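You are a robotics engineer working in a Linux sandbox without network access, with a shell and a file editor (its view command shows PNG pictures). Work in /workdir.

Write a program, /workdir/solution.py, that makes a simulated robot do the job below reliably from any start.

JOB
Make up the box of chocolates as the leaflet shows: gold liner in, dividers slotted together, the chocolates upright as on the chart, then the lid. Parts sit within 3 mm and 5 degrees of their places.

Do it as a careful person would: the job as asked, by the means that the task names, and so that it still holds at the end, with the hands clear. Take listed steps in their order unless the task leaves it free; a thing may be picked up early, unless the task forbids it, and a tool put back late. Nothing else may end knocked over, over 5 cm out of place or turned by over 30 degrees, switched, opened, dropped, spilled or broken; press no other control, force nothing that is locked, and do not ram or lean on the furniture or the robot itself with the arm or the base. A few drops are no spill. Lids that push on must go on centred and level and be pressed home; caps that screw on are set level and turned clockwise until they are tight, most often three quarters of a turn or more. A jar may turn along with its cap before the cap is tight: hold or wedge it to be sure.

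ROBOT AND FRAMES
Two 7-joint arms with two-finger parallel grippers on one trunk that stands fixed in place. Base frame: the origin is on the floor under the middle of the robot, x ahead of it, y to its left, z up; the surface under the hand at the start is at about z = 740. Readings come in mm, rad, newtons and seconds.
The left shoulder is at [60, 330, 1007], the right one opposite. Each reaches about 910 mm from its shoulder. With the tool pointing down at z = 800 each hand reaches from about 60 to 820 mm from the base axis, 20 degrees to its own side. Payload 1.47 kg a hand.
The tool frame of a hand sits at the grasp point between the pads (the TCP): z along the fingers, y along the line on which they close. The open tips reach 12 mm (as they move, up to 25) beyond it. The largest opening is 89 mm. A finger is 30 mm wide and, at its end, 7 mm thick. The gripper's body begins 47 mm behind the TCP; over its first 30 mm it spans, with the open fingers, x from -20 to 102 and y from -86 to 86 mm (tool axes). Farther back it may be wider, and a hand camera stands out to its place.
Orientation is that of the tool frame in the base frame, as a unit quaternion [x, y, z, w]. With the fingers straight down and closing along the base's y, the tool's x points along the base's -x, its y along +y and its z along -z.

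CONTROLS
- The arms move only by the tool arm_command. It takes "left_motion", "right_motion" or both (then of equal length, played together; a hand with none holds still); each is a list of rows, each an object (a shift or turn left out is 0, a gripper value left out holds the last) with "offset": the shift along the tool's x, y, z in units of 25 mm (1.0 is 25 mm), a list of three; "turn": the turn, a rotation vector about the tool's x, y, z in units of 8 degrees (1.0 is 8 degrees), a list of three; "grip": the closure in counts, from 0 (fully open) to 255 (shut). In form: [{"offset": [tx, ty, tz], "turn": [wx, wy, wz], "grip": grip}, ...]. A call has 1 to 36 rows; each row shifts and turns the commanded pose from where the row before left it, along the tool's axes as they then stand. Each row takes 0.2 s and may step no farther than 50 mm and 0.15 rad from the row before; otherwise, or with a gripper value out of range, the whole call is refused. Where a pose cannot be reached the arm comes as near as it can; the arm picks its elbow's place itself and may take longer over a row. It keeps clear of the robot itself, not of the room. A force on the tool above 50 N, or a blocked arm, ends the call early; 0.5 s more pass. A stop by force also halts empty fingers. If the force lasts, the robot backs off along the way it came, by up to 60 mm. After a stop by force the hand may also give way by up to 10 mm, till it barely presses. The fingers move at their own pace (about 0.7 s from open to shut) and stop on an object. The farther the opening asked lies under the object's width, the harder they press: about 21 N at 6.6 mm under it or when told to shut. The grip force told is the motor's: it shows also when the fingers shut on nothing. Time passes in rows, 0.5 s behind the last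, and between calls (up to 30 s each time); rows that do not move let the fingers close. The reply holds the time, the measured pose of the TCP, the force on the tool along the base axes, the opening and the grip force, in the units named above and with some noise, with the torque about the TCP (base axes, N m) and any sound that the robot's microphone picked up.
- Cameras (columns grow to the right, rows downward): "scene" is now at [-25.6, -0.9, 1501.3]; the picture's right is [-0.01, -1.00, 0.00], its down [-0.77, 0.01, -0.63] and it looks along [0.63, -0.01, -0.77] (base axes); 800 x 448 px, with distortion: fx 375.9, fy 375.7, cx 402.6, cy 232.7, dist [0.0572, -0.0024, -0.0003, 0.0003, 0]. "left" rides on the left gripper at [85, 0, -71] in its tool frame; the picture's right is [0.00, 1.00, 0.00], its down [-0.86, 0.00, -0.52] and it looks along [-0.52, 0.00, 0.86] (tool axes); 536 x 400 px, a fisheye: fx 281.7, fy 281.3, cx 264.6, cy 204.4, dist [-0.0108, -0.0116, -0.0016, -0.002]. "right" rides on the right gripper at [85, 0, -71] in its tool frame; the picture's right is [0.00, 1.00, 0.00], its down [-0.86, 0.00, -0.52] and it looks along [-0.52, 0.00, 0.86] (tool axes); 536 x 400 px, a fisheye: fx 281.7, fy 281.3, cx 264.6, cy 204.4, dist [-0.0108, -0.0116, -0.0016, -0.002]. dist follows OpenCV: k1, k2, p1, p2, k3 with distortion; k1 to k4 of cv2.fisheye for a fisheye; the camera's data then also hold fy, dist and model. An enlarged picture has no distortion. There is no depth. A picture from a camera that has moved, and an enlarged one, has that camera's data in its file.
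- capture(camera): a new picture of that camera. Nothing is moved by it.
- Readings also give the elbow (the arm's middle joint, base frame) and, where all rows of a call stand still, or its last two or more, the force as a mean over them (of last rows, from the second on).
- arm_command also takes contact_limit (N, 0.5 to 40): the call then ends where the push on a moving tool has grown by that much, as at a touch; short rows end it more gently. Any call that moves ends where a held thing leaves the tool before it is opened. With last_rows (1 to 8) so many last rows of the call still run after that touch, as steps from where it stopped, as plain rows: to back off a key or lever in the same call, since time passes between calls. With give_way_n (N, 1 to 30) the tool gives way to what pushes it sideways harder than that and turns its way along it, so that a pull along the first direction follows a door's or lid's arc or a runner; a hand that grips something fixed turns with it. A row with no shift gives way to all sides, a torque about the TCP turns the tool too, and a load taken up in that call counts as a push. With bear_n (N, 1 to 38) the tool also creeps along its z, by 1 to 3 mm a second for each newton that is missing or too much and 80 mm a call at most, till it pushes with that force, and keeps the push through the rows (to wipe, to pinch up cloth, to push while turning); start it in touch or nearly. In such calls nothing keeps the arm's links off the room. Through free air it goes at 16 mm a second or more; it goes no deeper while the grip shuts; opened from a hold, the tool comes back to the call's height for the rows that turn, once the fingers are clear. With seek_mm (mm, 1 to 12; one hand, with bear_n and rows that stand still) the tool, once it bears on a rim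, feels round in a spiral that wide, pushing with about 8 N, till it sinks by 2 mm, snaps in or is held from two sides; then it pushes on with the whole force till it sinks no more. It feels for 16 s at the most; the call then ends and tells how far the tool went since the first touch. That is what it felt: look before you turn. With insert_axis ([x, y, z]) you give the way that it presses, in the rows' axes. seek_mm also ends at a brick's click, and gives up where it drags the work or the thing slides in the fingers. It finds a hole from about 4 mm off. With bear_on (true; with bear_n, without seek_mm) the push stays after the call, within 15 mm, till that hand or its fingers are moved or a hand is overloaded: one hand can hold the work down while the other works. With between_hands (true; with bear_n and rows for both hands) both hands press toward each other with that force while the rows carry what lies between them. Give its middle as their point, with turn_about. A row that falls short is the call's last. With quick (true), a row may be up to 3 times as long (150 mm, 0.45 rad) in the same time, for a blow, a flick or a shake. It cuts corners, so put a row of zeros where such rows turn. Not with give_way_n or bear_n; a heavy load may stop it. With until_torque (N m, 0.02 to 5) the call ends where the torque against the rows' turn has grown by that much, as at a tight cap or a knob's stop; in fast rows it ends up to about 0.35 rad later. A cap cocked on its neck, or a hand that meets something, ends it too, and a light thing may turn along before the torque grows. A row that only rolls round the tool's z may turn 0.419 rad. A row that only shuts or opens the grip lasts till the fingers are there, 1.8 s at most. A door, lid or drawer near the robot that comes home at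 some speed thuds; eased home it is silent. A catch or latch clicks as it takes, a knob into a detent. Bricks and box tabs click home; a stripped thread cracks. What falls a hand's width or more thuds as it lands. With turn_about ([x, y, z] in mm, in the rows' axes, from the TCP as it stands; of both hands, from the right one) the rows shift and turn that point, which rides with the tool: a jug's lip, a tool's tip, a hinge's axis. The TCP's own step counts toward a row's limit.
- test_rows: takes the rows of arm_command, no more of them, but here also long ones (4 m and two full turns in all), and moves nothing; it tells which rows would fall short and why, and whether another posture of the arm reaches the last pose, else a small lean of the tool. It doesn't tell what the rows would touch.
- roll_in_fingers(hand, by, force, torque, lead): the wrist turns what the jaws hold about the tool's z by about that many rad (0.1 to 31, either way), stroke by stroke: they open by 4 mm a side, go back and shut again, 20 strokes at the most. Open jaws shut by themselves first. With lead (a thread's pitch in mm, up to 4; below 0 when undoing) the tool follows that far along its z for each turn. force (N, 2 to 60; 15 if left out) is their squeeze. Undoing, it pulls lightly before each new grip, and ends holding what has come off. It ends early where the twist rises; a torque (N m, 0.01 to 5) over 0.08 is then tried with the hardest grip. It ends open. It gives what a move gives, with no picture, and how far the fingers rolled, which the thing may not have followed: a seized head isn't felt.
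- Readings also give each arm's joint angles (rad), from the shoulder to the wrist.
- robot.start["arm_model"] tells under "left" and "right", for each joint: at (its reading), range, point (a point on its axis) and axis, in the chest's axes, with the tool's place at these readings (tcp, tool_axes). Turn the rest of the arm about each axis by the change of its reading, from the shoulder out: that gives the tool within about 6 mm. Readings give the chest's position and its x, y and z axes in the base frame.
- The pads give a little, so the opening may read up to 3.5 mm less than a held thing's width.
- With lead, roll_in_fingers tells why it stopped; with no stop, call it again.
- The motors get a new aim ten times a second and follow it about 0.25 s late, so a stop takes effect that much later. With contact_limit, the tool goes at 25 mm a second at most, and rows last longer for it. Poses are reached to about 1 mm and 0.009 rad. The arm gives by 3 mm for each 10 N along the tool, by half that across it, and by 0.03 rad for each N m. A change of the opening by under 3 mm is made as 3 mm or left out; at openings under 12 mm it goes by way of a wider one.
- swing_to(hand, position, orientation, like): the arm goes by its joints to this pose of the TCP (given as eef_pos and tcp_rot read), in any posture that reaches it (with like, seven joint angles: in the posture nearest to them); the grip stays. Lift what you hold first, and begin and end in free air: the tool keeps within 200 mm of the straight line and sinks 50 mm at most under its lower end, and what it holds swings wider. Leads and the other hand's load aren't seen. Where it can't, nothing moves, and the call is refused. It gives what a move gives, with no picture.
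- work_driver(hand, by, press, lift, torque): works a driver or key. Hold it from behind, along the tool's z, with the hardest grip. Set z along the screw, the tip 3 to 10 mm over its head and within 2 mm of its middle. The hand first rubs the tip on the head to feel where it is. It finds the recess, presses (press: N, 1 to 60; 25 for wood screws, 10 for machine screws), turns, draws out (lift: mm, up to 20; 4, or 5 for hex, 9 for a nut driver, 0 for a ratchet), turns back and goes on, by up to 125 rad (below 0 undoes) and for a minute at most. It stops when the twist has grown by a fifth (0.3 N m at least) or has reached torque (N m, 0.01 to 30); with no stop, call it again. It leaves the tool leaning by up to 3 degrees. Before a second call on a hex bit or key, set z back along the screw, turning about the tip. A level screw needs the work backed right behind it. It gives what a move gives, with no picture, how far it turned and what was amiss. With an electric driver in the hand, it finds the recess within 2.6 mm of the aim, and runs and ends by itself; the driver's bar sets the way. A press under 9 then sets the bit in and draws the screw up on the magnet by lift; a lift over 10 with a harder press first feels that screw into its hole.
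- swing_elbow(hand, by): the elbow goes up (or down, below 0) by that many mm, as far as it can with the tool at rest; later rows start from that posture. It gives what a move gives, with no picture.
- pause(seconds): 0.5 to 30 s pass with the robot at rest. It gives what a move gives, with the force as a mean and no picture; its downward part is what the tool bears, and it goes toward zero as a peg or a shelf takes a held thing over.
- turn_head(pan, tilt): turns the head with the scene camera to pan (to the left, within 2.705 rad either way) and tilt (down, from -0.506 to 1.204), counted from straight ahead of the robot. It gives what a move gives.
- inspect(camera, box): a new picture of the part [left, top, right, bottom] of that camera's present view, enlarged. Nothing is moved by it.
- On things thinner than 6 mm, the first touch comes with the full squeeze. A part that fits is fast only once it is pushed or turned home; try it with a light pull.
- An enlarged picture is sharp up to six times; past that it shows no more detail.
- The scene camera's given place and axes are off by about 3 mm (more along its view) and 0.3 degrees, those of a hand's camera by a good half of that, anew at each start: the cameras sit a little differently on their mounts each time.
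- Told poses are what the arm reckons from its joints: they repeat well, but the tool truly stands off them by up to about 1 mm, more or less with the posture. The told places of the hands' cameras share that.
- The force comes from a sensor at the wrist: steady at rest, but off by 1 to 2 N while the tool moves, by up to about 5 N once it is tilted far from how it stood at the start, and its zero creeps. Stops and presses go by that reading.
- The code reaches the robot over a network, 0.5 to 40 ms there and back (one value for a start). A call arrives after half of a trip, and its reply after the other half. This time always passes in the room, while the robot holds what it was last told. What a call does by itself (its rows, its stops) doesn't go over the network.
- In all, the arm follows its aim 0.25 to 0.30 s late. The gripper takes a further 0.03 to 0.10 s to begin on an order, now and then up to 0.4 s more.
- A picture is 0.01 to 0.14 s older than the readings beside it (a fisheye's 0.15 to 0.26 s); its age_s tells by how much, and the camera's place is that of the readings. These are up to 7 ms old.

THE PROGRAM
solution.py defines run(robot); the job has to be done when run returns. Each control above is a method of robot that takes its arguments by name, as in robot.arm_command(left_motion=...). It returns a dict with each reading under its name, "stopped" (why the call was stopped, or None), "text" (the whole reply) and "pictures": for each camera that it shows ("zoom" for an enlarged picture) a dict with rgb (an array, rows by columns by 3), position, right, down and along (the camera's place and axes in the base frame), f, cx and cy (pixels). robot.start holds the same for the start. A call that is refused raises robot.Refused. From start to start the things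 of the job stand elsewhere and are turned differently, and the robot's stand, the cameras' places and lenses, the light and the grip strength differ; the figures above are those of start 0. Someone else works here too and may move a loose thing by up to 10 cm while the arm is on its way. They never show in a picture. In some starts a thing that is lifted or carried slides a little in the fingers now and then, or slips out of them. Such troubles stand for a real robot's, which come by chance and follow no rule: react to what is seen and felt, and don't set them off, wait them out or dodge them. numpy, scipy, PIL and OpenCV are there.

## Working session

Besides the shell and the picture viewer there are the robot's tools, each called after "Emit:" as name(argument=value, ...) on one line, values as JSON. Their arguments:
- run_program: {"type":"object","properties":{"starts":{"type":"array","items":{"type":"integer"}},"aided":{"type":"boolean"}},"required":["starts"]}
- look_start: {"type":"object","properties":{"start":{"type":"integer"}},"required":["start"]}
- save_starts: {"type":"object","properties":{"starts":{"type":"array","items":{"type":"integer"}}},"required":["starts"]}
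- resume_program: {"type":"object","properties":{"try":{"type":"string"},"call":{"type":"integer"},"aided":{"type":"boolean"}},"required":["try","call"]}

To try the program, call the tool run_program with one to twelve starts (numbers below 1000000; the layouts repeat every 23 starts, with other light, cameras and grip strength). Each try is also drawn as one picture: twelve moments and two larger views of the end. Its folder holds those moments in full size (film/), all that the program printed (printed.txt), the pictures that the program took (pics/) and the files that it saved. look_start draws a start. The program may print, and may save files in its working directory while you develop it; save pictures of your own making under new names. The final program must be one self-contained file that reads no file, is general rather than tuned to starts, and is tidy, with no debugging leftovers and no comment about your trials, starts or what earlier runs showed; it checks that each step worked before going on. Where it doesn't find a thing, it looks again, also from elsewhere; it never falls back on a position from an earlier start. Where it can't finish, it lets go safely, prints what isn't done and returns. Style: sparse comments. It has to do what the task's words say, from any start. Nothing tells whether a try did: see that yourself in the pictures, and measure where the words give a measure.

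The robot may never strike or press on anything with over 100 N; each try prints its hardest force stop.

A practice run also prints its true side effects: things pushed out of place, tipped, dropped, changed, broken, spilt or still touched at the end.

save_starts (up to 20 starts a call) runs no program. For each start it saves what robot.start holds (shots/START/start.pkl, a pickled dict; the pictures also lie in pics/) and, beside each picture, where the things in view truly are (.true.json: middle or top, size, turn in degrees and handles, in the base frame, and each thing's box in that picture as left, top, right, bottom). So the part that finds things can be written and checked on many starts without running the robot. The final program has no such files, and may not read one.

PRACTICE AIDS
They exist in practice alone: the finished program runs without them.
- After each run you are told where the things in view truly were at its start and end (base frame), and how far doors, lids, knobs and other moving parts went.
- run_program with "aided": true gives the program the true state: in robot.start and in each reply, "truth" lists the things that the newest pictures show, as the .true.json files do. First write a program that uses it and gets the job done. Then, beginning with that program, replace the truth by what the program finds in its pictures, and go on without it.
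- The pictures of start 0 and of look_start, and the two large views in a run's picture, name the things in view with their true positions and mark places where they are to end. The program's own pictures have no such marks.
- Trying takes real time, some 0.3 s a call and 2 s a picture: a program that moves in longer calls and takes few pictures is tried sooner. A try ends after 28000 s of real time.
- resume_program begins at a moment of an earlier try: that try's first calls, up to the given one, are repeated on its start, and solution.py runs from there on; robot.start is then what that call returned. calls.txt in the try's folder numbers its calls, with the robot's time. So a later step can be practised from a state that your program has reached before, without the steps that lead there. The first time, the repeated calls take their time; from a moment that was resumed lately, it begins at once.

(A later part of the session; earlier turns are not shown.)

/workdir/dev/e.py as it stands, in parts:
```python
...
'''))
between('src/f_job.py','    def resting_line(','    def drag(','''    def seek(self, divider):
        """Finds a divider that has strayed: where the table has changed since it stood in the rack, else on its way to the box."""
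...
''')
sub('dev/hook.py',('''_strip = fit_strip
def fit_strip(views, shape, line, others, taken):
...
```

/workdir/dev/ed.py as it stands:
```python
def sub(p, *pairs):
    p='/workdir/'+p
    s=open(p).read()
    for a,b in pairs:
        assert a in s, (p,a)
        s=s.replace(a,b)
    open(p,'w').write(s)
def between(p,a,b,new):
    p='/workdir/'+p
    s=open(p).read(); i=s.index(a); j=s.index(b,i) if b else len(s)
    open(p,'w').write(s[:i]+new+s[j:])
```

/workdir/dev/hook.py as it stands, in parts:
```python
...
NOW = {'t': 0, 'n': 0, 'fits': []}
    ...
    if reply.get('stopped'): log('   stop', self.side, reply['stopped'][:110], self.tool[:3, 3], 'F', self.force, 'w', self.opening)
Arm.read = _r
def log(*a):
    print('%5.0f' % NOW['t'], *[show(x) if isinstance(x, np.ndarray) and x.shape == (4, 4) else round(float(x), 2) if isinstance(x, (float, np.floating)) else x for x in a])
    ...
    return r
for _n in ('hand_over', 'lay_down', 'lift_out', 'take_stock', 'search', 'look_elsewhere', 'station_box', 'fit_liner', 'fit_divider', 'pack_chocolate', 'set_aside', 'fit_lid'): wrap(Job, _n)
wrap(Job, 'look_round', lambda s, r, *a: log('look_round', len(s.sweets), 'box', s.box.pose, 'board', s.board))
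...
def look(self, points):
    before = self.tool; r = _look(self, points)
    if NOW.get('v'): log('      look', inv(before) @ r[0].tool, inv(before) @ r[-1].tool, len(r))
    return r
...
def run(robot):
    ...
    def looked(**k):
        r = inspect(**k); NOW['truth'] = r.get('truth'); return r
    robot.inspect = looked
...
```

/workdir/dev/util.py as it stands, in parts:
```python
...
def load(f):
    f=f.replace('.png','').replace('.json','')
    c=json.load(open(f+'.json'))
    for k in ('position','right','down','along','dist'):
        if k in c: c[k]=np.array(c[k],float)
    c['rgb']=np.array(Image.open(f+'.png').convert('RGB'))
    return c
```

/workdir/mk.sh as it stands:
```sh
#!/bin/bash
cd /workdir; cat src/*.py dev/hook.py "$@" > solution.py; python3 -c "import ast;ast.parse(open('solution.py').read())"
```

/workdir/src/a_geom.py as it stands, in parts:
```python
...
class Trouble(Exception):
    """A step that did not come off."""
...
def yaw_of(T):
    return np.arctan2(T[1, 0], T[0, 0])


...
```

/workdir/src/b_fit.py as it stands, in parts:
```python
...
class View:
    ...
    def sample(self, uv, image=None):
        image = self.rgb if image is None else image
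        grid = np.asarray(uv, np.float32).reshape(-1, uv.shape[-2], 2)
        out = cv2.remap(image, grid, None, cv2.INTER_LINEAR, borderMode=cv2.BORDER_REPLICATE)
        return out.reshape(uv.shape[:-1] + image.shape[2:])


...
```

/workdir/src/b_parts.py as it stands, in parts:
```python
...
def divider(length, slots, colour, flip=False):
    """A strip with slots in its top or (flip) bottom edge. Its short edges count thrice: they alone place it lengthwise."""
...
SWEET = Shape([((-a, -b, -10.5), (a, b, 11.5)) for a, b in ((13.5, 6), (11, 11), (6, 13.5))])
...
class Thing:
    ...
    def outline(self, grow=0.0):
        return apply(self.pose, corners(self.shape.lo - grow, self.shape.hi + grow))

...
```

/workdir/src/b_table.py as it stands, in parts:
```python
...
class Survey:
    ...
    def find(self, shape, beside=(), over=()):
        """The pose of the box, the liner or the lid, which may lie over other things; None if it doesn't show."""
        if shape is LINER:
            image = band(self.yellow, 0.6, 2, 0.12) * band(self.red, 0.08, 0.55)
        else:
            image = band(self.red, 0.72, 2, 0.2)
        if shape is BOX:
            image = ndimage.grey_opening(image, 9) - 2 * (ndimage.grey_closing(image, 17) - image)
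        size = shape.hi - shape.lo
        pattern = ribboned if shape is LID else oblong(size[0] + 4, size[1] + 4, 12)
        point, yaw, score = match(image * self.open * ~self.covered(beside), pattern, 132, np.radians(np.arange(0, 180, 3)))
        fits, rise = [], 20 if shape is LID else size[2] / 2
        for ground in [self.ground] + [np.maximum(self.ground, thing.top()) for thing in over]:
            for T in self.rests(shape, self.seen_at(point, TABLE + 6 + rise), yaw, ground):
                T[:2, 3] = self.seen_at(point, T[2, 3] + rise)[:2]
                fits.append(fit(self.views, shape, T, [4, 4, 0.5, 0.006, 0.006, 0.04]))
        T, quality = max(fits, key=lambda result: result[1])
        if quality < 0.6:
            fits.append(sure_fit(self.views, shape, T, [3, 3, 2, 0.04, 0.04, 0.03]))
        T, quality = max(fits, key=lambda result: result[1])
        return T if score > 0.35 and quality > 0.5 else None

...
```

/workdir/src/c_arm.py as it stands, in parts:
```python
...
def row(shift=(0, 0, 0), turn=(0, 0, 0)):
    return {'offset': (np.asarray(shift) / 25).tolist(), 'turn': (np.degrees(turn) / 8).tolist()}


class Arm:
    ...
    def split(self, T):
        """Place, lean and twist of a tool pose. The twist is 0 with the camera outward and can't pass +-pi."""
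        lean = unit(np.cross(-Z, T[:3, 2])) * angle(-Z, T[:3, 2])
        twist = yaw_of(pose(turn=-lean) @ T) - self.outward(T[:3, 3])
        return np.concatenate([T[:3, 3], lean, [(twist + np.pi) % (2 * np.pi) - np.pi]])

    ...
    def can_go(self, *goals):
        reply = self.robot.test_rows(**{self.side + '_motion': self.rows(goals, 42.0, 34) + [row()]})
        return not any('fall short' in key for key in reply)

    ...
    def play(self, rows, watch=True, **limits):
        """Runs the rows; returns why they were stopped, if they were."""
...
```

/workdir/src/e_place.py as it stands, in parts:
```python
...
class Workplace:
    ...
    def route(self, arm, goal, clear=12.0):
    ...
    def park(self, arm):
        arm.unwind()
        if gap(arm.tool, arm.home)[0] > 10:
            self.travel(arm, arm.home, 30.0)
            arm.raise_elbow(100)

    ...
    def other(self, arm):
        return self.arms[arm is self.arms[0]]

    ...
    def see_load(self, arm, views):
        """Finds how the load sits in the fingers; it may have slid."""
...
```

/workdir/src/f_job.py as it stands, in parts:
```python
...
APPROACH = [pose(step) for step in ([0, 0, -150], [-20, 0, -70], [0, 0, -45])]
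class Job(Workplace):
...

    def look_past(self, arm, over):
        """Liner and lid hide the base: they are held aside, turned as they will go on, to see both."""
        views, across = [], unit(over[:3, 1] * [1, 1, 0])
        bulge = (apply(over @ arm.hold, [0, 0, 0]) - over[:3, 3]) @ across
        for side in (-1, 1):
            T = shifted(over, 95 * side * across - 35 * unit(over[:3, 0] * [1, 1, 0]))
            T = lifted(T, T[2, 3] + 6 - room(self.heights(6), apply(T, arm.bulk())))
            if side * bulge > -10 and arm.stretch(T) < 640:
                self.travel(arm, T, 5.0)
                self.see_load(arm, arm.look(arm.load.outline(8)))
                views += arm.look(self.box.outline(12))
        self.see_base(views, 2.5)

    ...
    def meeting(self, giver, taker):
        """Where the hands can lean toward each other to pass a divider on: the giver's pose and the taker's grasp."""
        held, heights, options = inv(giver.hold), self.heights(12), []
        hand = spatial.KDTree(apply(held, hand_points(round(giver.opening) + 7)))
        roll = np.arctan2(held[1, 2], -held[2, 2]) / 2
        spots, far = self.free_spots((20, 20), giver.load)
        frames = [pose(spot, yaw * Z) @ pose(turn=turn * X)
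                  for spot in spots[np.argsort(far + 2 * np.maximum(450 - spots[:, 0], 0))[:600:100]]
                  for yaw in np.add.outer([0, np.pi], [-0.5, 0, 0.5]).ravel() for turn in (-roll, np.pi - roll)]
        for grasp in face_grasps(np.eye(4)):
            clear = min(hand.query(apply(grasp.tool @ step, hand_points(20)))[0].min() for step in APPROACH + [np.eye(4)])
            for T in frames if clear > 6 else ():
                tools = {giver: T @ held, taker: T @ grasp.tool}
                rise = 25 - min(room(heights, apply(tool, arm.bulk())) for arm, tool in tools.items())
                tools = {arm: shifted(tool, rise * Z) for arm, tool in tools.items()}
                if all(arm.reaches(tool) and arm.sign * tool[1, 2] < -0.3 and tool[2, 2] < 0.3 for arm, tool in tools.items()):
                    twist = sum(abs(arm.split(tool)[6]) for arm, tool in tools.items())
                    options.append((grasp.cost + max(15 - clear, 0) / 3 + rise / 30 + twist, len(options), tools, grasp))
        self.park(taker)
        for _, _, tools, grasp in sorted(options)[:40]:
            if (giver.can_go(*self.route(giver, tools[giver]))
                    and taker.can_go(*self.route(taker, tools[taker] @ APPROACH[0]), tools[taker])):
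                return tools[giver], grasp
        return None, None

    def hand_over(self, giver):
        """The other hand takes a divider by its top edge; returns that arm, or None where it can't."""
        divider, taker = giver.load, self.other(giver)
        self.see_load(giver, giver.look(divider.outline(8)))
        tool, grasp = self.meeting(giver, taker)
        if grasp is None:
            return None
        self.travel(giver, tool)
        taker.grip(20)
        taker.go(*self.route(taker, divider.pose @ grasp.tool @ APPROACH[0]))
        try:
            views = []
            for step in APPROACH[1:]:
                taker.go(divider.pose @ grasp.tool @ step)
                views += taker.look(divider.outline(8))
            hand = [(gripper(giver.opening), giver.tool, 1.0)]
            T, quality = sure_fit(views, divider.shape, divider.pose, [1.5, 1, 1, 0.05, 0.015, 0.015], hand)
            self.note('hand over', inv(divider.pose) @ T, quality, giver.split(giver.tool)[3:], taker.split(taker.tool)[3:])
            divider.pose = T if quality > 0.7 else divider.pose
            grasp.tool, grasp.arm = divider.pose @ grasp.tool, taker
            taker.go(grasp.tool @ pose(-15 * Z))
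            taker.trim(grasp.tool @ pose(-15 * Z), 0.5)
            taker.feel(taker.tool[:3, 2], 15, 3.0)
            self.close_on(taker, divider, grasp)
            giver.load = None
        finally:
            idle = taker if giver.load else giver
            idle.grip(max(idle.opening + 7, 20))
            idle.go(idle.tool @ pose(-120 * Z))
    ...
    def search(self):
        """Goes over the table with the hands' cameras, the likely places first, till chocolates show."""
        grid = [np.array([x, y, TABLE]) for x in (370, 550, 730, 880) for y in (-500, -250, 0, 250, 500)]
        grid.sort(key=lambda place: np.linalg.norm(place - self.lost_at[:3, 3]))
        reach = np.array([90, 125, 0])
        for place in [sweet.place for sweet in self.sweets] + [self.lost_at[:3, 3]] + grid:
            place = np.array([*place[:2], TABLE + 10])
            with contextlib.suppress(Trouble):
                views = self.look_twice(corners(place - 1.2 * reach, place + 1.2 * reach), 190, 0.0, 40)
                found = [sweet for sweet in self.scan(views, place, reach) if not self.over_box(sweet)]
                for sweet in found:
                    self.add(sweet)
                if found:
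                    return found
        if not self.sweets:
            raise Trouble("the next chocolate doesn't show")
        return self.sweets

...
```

View /workdir/dev/m1.png

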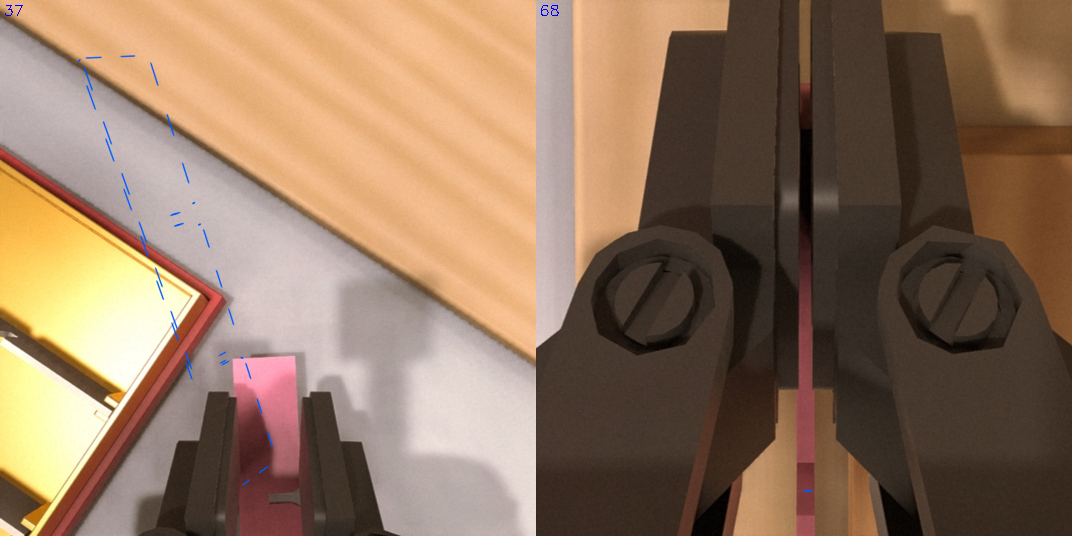

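```bash
cd /workdir/dev && python3 - <<'E'
from ed import *
sub('dev/hook.py', ("Arm.read = _r\n", '''    for k in reply:
        if 'out of reach' in k: log('   REACH', k, str(reply[k])[:200], reply[self.side + '_joint angles'])
Arm.read = _r
'''))
sub('src/f_job.py', ('''        self.see_load(giver, giver.look(divider.outline(8)))
        tool, grasp''', '''        with contextlib.suppress(Trouble):
            self.see_load(giver, giver.look(divider.outline(8)))
        tool, grasp'''),
('''            divider.pose = T if quality > 0.7 else divider.pose
            grasp.tool, grasp.arm = divider.pose @ grasp.tool, taker
''', '''            if quality < 0.6:
                raise Trouble(f"the {divider.name} doesn't show to the other hand")
            divider.pose, grasp.tool, grasp.arm = T, T @ grasp.tool, taker
'''))
E
cd ..; grep -h "  hand over" runs/049*/log.txt | sed 's/.*hand over //; s/  */ /g' | awk -F'] ' '{print $3, "]", $4}' | sort | head -45 | paste - - -; python3 - <<'E'
import pickle
s=pickle.load(open('/workdir/shots/0/start.pkl','rb'))
print({k:v['range'] if 'range' in v else v.keys() for k,v in s['arm_model'].items()})
E
cat dev/e2[0234].py | head -5; ls dev/e*.py
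```

```text
0.77 [ 0.62 -0.81 0. -1.2  ] [-0.78 -0. 0. 0.45]	0.77 [ 0.89 -0.13 0. -0.11 ] [-0.7 -0.38 0. -1.74]	0.86 [ 0.91 0.13 -0. 2.  ] [-0.71 0.39 0. -0.22]
0.9 [ 0.9 -0.14 0. -0.13 ] [-0.68 -0.38 0. 1.18]	0.94 [ 0.34 -0.82 0. -1.59 ] [-0.67 0.36 0. -0.07]	0.94 [ 0.71 -0.54 0. -0.72 ] [-0.79 0. 0. 0.55]
0.94 [-1.57 0. 0. 0.57 ] [ 1.38 -0.75 0. -0.97]	0.96 [ 0.89 -0.14 0. -0.64 ] [-0.7 -0.37 0. 0.8 ]	0.97 [ 0.71 -0.55 0. -0.85 ] [-0.78 0. 0. 0.41]
0.97 [ 0.88 0.14 -0. 2.37 ] [-0.69 0.38 0. -0.08]	0.98 [-0.88 -0.15 0. 0.48 ] [ 0.68 -0.38 0. -0.82]	0.99 [ 0.88 0.14 -0. 2.07 ] [-0.69 0.37 0. -0.12]
0.99 [ 0.89 -0.14 0. -0.11 ] [-0.69 -0.37 0. -1.75]	1.0 [ 0.43 -0.75 0. 1.83 ] [-0.69 0.38 0. -0.06]	1.0 [ 0.71 -0.56 0. -0.74 ] [-0.78 -0.01 0. 0.51]
1.0 [ 0.72 -0.54 0. -0.75 ] [-0.79 0. 0. 0.59]	1.0 [ 0.88 -0.13 0. -0.11 ] [-0.7 -0.37 0. -1.75]	1.0 [ 0.89 -0.13 0. -0.2  ] [-0.68 -0.38 0. 0.97]
1.0 [ 0.89 0.14 -0. 2.07 ] [-0.69 0.37 0. -0.11]	1.0 [ 0.9 -0.14 0. -0.28 ] [-0.69 -0.38 0. 0.93]	1.0 [ 0.9 0.14 -0. 2.28 ] [-0.68 0.38 0. -0.07]
1.0 [ 1.57 0. 0. -0.62 ] [-1.57 -0. 0. 0.46]	1.0 [-0.88 -0.14 0. 0.29 ] [ 0.68 -0.37 0. -1. ]	1.0 [-0.88 -0.15 0. 0.55 ] [ 0.69 -0.37 0. -1.06]
1.0 [-0.89 -0.14 0. 0.27 ] [ 0.69 -0.38 0. -0.94]	1.0 [-0.94 0.43 0. -2.38 ] [ 0.76 0.23 -0. 0.07]	
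{'left': [[-3.05433, 3.05433], [-2.02458, 2.05949], [-3.05433, 3.05433], [-0.05236, 3.15905], [-3.05433, 3.05433], [-1.65806, 3.10669], [-3.05433, 3.05433]], 'right': [[-3.05433, 3.05433], [-2.02458, 2.05949], [-3.05433, 3.05433], [-0.05236, 3.15905], [-3.05433, 3.05433], [-1.65806, 3.10669], [-3.05433, 3.05433]]}

def snap(arm, name, pts):
    for i, v in enumerate(arm.look(pts)): cv2.imwrite(f'{name}_{i}.png', v.rgb[..., ::-1])
def work(self):
    self.begin()
dev/e.py
dev/e1.py
dev/e10.py
dev/e11.py
dev/e12.py
dev/e2.py
dev/e20.py
dev/e21.py
dev/e22.py
dev/e23.py
dev/e24.py
dev/e25.py
dev/e3.py
dev/e30.py
dev/e4.py
dev/e5.py
dev/e6.py
dev/e7.py
dev/e8.py
dev/e9.py
dev/ed.py
```

```bash
cd /workdir/dev && python3 - <<'E'
from ed import *
sub('src/f_job.py', ('''        for _, _, tools, grasp in sorted(options)[:40]:
            if (giver.can_go(*self.route(giver, tools[giver]))
                    and taker.can_go(*self.route(taker, tools[taker] @ APPROACH[0]), tools[taker])):
''', '''        for _, _, tools, grasp in sorted(options)[8 * giver.grasp.tries:][:40]:
            first, *rest = [tools[taker] @ step for step in APPROACH]
            if giver.can_go(*self.route(giver, tools[giver])) and taker.can_go(*self.route(taker, first), *rest, tools[taker]):
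'''),
("twist = sum(abs(arm.split(tool)[6]) for arm, tool in tools.items())", "twist = max(abs(arm.split(tool)[6]) for arm, tool in tools.items())"),
("rise / 30 + twist,", "rise / 30 + 2 * twist,"))
E
cat e22.py | head -40; echo ------; head -30 e23.py; echo -----; head -12 e24.py; echo ----; head -12 e30.py; sed -n '/^class Survey/,$p' ../src/b_table.py | head -150
```

```text
def work(self):
    self.begin()
    k = int(os.getcwd().split('start')[-1].split('_')[0])
    d = self.dividers[0 if k % 2 else 4]
    arm = self.pick(d).arm
    spots, far = self.free_spots((50, 110), d)
    ok = spots[:, 2] > 745 if k % 4 > 1 and (spots[:, 2] > 745).any() else spots[:, 2] < 745
    spot = spots[ok][np.argmin(np.linalg.norm(spots[ok] - [480, -250, 740], axis=1))]
    T = tool_down([0, 0, 0], -np.pi / 2 if arm.reaches(tool_down(spot + 50 * Z, -np.pi / 2)) else np.pi / 2) @ pose(turn=0.6 * X)
    T = shifted(T, spot - apply(T @ arm.hold, 9 * Z)); T = shifted(T, (6 - room(self.heights(4), apply(T, arm.bulk()))) * Z)
    self.travel(arm, T); self.let_go(arm, 40)
    near = Thing(d.shape, pose(spot, np.pi / 2 * Z)); d.pose = None
    def find():
        global views
        views = self.look_twice(near.outline(40), 110, yaw_of(near.pose), 60)
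        T, q = find_strip(views, d.shape, near.pose, 0.5, [], [])
        d.pose = near.pose = T; log('at', d.middle, np.degrees([yaw_of(T), d.tilt]), q)
    V = ['now', 'up.5', 'bear2', 'bear9', 'ask16', 'pitch', 'nobear', 'narrow', 'slow', 'up1']
    for v in V + V:
        find()
        if abs(d.pose[2, 2]) > .3: log('not flat'); break
        along = unit(d.pose[:3, 0] * [1, 1, 0])
        G = min((pinch(d.middle + 45 * along, s * along, 0.25 * (v == 'pitch'), 18, 1) for s in (1, -1)), key=lambda T: abs(arm.split(T)[6]))
        arm.grip(23 if v == 'narrow' else 30)
        self.travel(arm, shifted(G, 12 * Z), 0.0); arm.trim(shifted(G, 12 * Z), 0.7)
        arm.feel(-Z, 18, 2.5); z0 = arm.tool[2, 3] - G[2, 3]
        shut = {'grip': 255}
        if v in ('now', 'pitch', 'narrow'): arm.play([row()] * 4 + [shut, row()], bear_n=4)
        if v == 'bear2': arm.play([row()] * 4 + [shut, row()], bear_n=2)
        if v == 'bear9': arm.play([row()] * 6 + [shut, row()], bear_n=9)
        if v == 'ask16': arm.play([row()] * 4 + [{'grip': 212}, row()], bear_n=4)
        if v == 'nobear': arm.grip(0)
        if v == 'up.5': arm.play([row(-0.6 * Z), row(), shut, row()])
        if v == 'up1': arm.play([row(-1.2 * Z), row(), shut, row()])
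        if v == 'slow':
            arm.play([row()] * 4, bear_n=3)
            for w in (26, 22, 19, 15.5): arm.grip(w)
        z1, w, F = arm.tool[2, 3] - G[2, 3], arm.opening, arm.force
        arm.play([row(-5 * Z)] * 2 + [row()] * 2); w2 = arm.opening
------

_run2 = run
def run(robot):
    class P:
        def __getattr__(s, k): return getattr(robot, k)
    p = P(); st = dict(pickle.load(open('/workdir/shots/3/start.pkl', 'rb')))
    st.update(robot.arm_command(right_motion=[row(-10 * Z)] * 12 + [row()] * 3, left_motion=[row()] * 15))
    st['pictures'] = {c: robot.capture(camera=c)['pictures'][c] for c in ('left', 'right', 'scene')}
    p.start = st
    _run2(p)
def work(self):
    self.begin()
    d = self.dividers[0]; arm = self.arms[1]; self.racked.remove(d)
    near = Thing(d.shape, pose([425, -102, 740], np.pi / 2 * Z)); d.pose = None
    def find():
        views = self.look_twice(near.outline(40), 110, yaw_of(near.pose), 60)
        T, q = find_strip(views, d.shape, near.pose, 0.5, [], [])
        d.pose = near.pose = T; log('at', d.middle, np.degrees([yaw_of(T), d.tilt]), 'top', T[:3, 2], q)
    def slide(to):
        find(); T = tool_down(d.middle + 38 * Z, -np.pi / 2); arm.grip(0); self.travel(arm, T); arm.feel(-Z, 19)
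        shift = (to - d.middle) * [1, 1, 0]
        arm.play([row()] * 3 + [row(shift @ arm.tool[:3, :3] / 30)] * 30 + [row()], bear_n=4); arm.go(shifted(arm.tool, 30 * Z))
        near.pose = shifted(near.pose, shift)
    V = ['A', 'now', 'up1', 'pitch', 'A', 'nobear', 'flip', 'bear9', 'B', 'now', 'x45', 'flip', 'B', 'pitch', 'slow', 'up1', 'B', 'now', 'x20', 'x0']
    for v in V:
        if v in 'AB':
            slide(np.array([395, -125 if v == 'A' else -260, 0])); continue
        find()
        along = unit(d.pose[:3, 0] * [1, 1, 0]); along *= np.sign(along[1])
        if abs(d.pose[2, 2]) > .3:
-----

def work(self):
    self.begin()
    for k, d in enumerate(self.dividers[:4]):
        arm = self.pick(d).arm
        spot = np.array([[330, -260, 740], [400, -260, 740], [330, -430, 740], [400, -430, 740]][k], float)
        T = tool_down([0, 0, 0], -np.pi / 2) @ pose(turn=(0.6 if k % 2 else -0.6) * X)
        T = shifted(T, spot - apply(T @ arm.hold, 9 * Z)); T = shifted(T, (6 - room(self.heights(4), apply(T, arm.bulk()))) * Z)
        self.travel(arm, T); log('laid', d.pose[:3, 0], d.pose[:3, 2]); self.let_go(arm, 40)
        near = Thing(d.shape, pose(spot, np.pi / 2 * Z)); d.pose = None
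        for v in range(4):
            views = self.look_twice(near.outline(40), 110, yaw_of(near.pose), 60)
----

def _run(robot):
    job = Job(robot); job.begin(); NOW['v'] = 0
    out = []
    for arm in job.arms:
        out.append(dict(side=arm.side, start=True, mount=arm.mount, fix=arm.fix))
        target = job.box
        for twist in (-2.4, -1.6, -0.8, 0, 0.8, 1.6, 2.4, 0):
            T = tool_down(target.place + 125 * Z, arm.outward(target.place) + twist) @ pose([-28, 0, 0])
            if not arm.reaches(T): continue
            job.travel(arm, T)
            t0 = arm.tool
class Survey:
    """A map of the table made from enlarged pictures of the head's camera."""

    def __init__(self, views):
        self.views, self.eye = views, views[0].place
        self.rgb, best = np.zeros(MAP.shape, np.float32), np.zeros(MAP.shape[:2])
        for view in views:
            uv = view.project(MAP)
            margin = np.minimum(uv, view.size - 1 - uv).min(-1)
            rgb, shared = view.sample(uv, cv2.GaussianBlur(view.rgb, (0, 0), 1.0)), (margin > 0) & (best > 0)
            if shared.sum() > 100:
                rgb *= np.median((self.rgb[shared] + 1) / (rgb[shared] + 1), 0)
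            self.rgb[margin > best], best = rgb[margin > best], np.maximum(best, margin)
        self.colours = hues(self.rgb)
        self.colours -= np.median(self.colours[(best > 0) & (abs(self.colours[..., :2]).max(-1) < 0.25)], 0)
        self.red, self.yellow, self.light = np.moveaxis(self.colours, -1, 0)
        self.grey = band(self.red, -0.17, 0.11) * band(self.yellow, -0.25, 0.19)
        self.open = best > 12

    def seen_at(self, point, z):
        """The place of something at height z that shows at this point of the map."""
        return self.eye + (point - self.eye) * (z - self.eye[2]) / (point[2] - self.eye[2])

    def on_map(self, point):
        return self.seen_at(point, MAP[0, 0, 2])

    def covered(self, things, grow=0.0):
        mask = np.zeros(MAP[::2, ::2].shape[:2], bool)
        for thing in things:
            outline = apply(thing.pose, corners(thing.shape.lo - grow, thing.shape.hi + grow))
            outline = self.eye + (outline - self.eye) * (MAP[0, 0, 2] - self.eye[2]) / (outline[:, 2:] - self.eye[2])
            outline = np.int32(np.rint((outline[:, 1::-1] - MAP[0, 0, 1::-1]) / CELL / 2))
            mask |= cv2.fillConvexPoly(np.zeros(mask.shape, np.uint8), cv2.convexHull(outline), 1) > 0
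        return mask.repeat(2, 0).repeat(2, 1)

    def find_board(self):
        wood = band(self.red, 0.09, 0.36) * band(self.yellow, 0.17, 0.55)
        point, yaw, score = match(wood - self.grey, oblong(344, 860, 24), 520, np.radians(np.arange(-9, 10, 1.5)))
        if score < 0.5:
            raise Trouble("the wooden board doesn't show")
        T = pose(self.seen_at(point, TABLE + 6) - 6 * Z, yaw * Z)
        return fit(self.views, BOARD, T, [4, 4, 4, 0.005, 0.005, 0.01])[0]

    def furnish(self, board):
        """Adds the board, the chart on it and the leaflet that leans behind it."""
        self.board, self.leaflet = Thing(BOARD, board), Thing(LEAFLET, board @ pose(184 * X, 0.58 * Y))
        self.ground = np.maximum(self.board.top(), TABLE)
        paper = self.grey * ndimage.binary_erosion(self.covered([self.board]), iterations=4)
        point, yaw, score = match(paper, oblong(*(CHART.hi - CHART.lo)[:2], 10), 128, np.radians(np.arange(0, 180, 3)))
        if score > 0.3:
            self.ground = np.maximum(self.ground, Thing(CHART, pose(self.seen_at(point, TABLE + 10), yaw * Z)).top())
        self.open &= ~self.covered([Thing(LEAFLET, self.leaflet.pose @ pose(35 * Z))])

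    def clutter(self, things):
        """A map of heights for all that is neither bare table nor one of the things."""
        other = (smooth(self.grey, 2) < 0.5) & ~self.covered([self.board, self.leaflet], 8) & ~self.covered(things, 8)
        other = ndimage.grey_opening(ndimage.grey_closing(other | ~self.open & ~self.covered([self.leaflet]), 9), 5)
        depth = CELL * ndimage.distance_transform_edt(other)
        return np.maximum.reduce([self.ground, self.leaflet.top(), other * (TABLE + np.minimum(10 + 1.5 * depth, 45))])

    def rests(self, shape, point, yaw, ground):
        """The poses in which a flat-bottomed thing may lie there; over an edge it may tip or not."""
        spots = np.stack(np.meshgrid(*[np.linspace(shape.lo[i], shape.hi[i], 25) for i in (0, 1)], 0), -1).reshape(-1, 3)
        ground, planes = ground[cells(apply(pose(point, yaw * Z), spots))], []
        for weight in (0 * X, 25 * X, -25 * X, 25 * Y, -25 * Y):
            plane = optimize.linprog(weight + Z, -(spots + Z), -ground, bounds=(None, None)).x
            if all(abs(plane - other)[:2].max() > 0.02 for other in planes):
                planes.append(plane)
        return [pose([*point[:2], c], yaw * Z) @ pose(turn=[b, -a, 0]) for a, b, c in planes]

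    def find(self, shape, beside=(), over=()):
        """The pose of the box, the liner or the lid, which may lie over other things; None if it doesn't show."""
        if shape is LINER:
            image = band(self.yellow, 0.6, 2, 0.12) * band(self.red, 0.08, 0.55)
        else:
            image = band(self.red, 0.72, 2, 0.2)
        if shape is BOX:
            image = ndimage.grey_opening(image, 9) - 2 * (ndimage.grey_closing(image, 17) - image)
        size = shape.hi - shape.lo
        pattern = ribboned if shape is LID else oblong(size[0] + 4, size[1] + 4, 12)
        point, yaw, score = match(image * self.open * ~self.covered(beside), pattern, 132, np.radians(np.arange(0, 180, 3)))
        fits, rise = [], 20 if shape is LID else size[2] / 2
        for ground in [self.ground] + [np.maximum(self.ground, thing.top()) for thing in over]:
            for T in self.rests(shape, self.seen_at(point, TABLE + 6 + rise), yaw, ground):
                T[:2, 3] = self.seen_at(point, T[2, 3] + rise)[:2]
                fits.append(fit(self.views, shape, T, [4, 4, 0.5, 0.006, 0.006, 0.04]))
        T, quality = max(fits, key=lambda result: result[1])
        if quality < 0.6:
            fits.append(sure_fit(self.views, shape, T, [3, 3, 2, 0.04, 0.04, 0.03]))
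        T, quality = max(fits, key=lambda result: result[1])
        return T if score > 0.35 and quality > 0.5 else None

    def find_rack(self, count=3, beside=()):
        """The pose amid the so many pink dividers in the rack; the white ones lie along its y."""
        pink = band(self.red, 0.33, 0.85, 0.1) * band(self.yellow, -0.4, 0.12, 0.1)
        point, yaw, score = match(pink * self.open * ~self.covered(beside), barred(count), 92, np.radians(np.arange(0, 180, 3)))
        line = np.outer(np.arange(-78, 79, 2), X) + 60 * Y
        T = min((pose(point, turn * Z) for turn in (yaw, yaw + np.pi)), key=lambda T: self.yellow[cells(apply(T, line))].mean())
        T[:3, 3] = self.seen_at(point, self.ground[cells(point)] + 17) - 12 * Z
        return T if score > 0.4 else None

    def changes(self, before, gone, near):
        """Places, yaws and scores of straight edges that are new since a divider was taken from its place."""
        def edges(image):
            return np.linalg.norm(np.gradient(smooth(image, 1.5), axis=(0, 1)), axis=(0, -1))

        def line(x, y):
            return np.exp(-y * y / 8) * np.where(abs(x) < half, 1.0, -1.0 * (abs(x) < half + 12))

        now, half = np.log(self.rgb + 12), gone.shape.hi[0]
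        change = np.minimum(edges(now), edges(now - np.log(before.rgb + 12)))
        change = change / (change + 0.06) * self.open * ~self.covered([gone], 4) * (np.linalg.norm(MAP - near, axis=-1) < 330)
        for _ in range(3):
            point, yaw, score = match(change, line, 100, np.radians(np.arange(0, 180, 2)))
            yield point, yaw, score
            change *= ~self.covered([Thing(Shape([((-half, -22, 0), (half, 22, 1))]), pose(point, yaw * Z))])

    def blobs(self, things):
        """Places where a patch of a chocolate's colour and size has a dark cup on its near side."""
        coarse = np.uint8(np.clip(self.light[::2, ::2] * 70 + 128, 0, 255))
        light = self.light - (cv2.medianBlur(coarse, 15).repeat(2, 0).repeat(2, 1) - 128.0) / 70
        dark = np.clip(-2 * light - 0.4, 0, 1) * band(self.red, -0.1, 0.6, 0.2)
        cup = smooth(dark, 3)[cells(MAP + 17 * unit((self.eye - MAP) * [1, 1, 0]))]
        cup *= self.open & ~self.covered(things, 1)
        found, places = [], []
        for kind, ((middle, spread), _) in DOMES.items():
            like = np.exp(-0.5 * (((self.colours[..., :2] + 0.05 - middle[:2]) / np.add(spread[:2], 0.08)) ** 2).sum(-1))
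            like = smooth(like * (dark if kind == 'dark' else band(light, -0.05 if kind == 'white' else -0.6, 2, 0.4)), 6)
            value = cup * (like - (0.3 if kind == 'white' else 0.7) * smooth(like, 17))
            peaks = (value == ndimage.maximum_filter(value, 11)) & (value > 0.03)
            found += sorted(zip(value[peaks], map(tuple, MAP[peaks])), reverse=True)[:20]
        for _, point in sorted(found, reverse=True):
            if all(np.linalg.norm(point - other) > 9 for other in places):
                places.append(np.array(point))
        return places

    def find_chocolates(self, things, count):
        """All that surely are chocolates, and doubtful ones to make up the count."""
        fits = []
        for point in self.blobs(things):
            centre = self.seen_at(point, self.ground[cells(point)] + 14) - 3.5 * Z
            view = max(self.views, key=lambda v: np.minimum(v.project(centre), v.size - v.project(centre)).min())
            fits.append(fit_chocolate([view], centre, [3, 3, 0.5], Z, 0.15, 200))
        return [Chocolate(sweet.place, Z, sweet.kind, sweet.quality)
                for rank, sweet in enumerate(distinct(fits, 2.2, self.eye)) if rank < count or sweet.quality > SURE]
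```

```bash
cd /workdir/dev && python3 - <<'E'
from ed import *
sub('dev/hook.py', ("r = inspect(**k); NOW['truth'] = r.get('truth'); return r", "r = inspect(**k); NOW['truth'] = r.get('truth'); NOW.setdefault('seen', []).extend(NOW['truth'] or []); return r"))
E
cat > e26.py <<'E'

import random
R = random.Random(int(os.getcwd().split('start')[-1].split('_')[0]))
NOW["limit"] = 60
LEFT = {'box': 1, 'liner': 2, 'lid': 2}
CHOCS = set(R.sample(range(1, 12), 3)) | {11}
_travel = Job.travel
def travel(self, arm, goal, clear=12.0):
    who, thing = sys._getframe(1).f_code.co_name, arm.load
    go = False
    if thing is not None and thing.shape is SWEET:
        go = who == 'pack_chocolate' and len(self.filled) in CHOCS
        if go: CHOCS.discard(len(self.filled))
    elif thing is not None and LEFT.get(thing.name):
        go = who == 'station_box' or who == 'look_past' and (LEFT[thing.name] == 2 or R.random() < 0.5) or who == 'lower'
        LEFT[thing.name] -= go
    if go:
        self.park(self.other(arm))
        rows = arm.rows(self.route(arm, goal, clear), 30.0)
        k = len(rows) - 1 - R.randrange(min(7, len(rows))) if thing.shape is SWEET else R.randrange(len(rows))
        log('DROP', thing.name, getattr(thing, 'kind', ''), 'at row', k, 'of', len(rows), who)
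        NOW['dropped'] = thing.name if thing.shape is not SWEET else thing.kind
        rows[k]['grip'] = int((89.3 - arm.opening - 14) / 0.352)
        arm.play(rows[:k + 4] + [row()] * 4)
    return _travel(self, arm, goal, clear)
Job.travel = travel
_lr = Job.look_round
def look_round(self, views=None):
    NOW['seen'] = []
    _lr(self, views)
    if NOW.get('dropped'):
        log('  TRUE', *{str((x['name'][:9], [round(c) for c in x['centre']], x['yaw'], x.get('tilt'))) for x in NOW['seen'] if NOW['dropped'] in x['name'].split(' bottom')[0].replace('box lid', 'lid')})
        if NOW['dropped'] in LEFT: t = getattr(self, NOW['dropped']); log('  FOUND', *(() if t.pose is None else (t.middle, np.degrees([yaw_of(t.pose), t.tilt]))))
Job.look_round = look_round
E
cd ..; python3 -c "
import json,glob
print({t['name'] for f in glob.glob('shots/1/pics/*.true.json') for t in json.load(open(f))['things']})"; grep -n "class Chocolate" -A10 src/b_sweet.py; ./mk.sh dev/e26.py && echo ok
```

```text
{'dark chocolate', 'gold foil chocolate', 'long divider', 'short divider', 'raspberry chocolate', 'gold liner', 'strawberry chocolate', 'red box bottom', 'green tea chocolate', 'white chocolate'}
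126:class Chocolate(Thing):
127-    def __init__(self, centre, axis=Z, kind=None, quality=0.0):
128-        super().__init__(SWEET, pose(centre, unit(np.cross(Z, axis) + 1e-9 * X) * angle(Z, axis)), 'chocolate')
129-        self.kind, self.quality = kind, quality
130-
131-
132-def fit_chocolate(views, centre, spread, axis=None, lean=0.2, count=700):
133-    """Fits a chocolate near centre (spread: mm along x, y, z); with no axis given it may lie any way."""
134-    patches = [Patch(view, centre) for view in views if view.inside(view.project(centre), -15 * view.f / view.local(centre)[2])]
135-    if not patches:
136-        return Chocolate(centre)
ok
```

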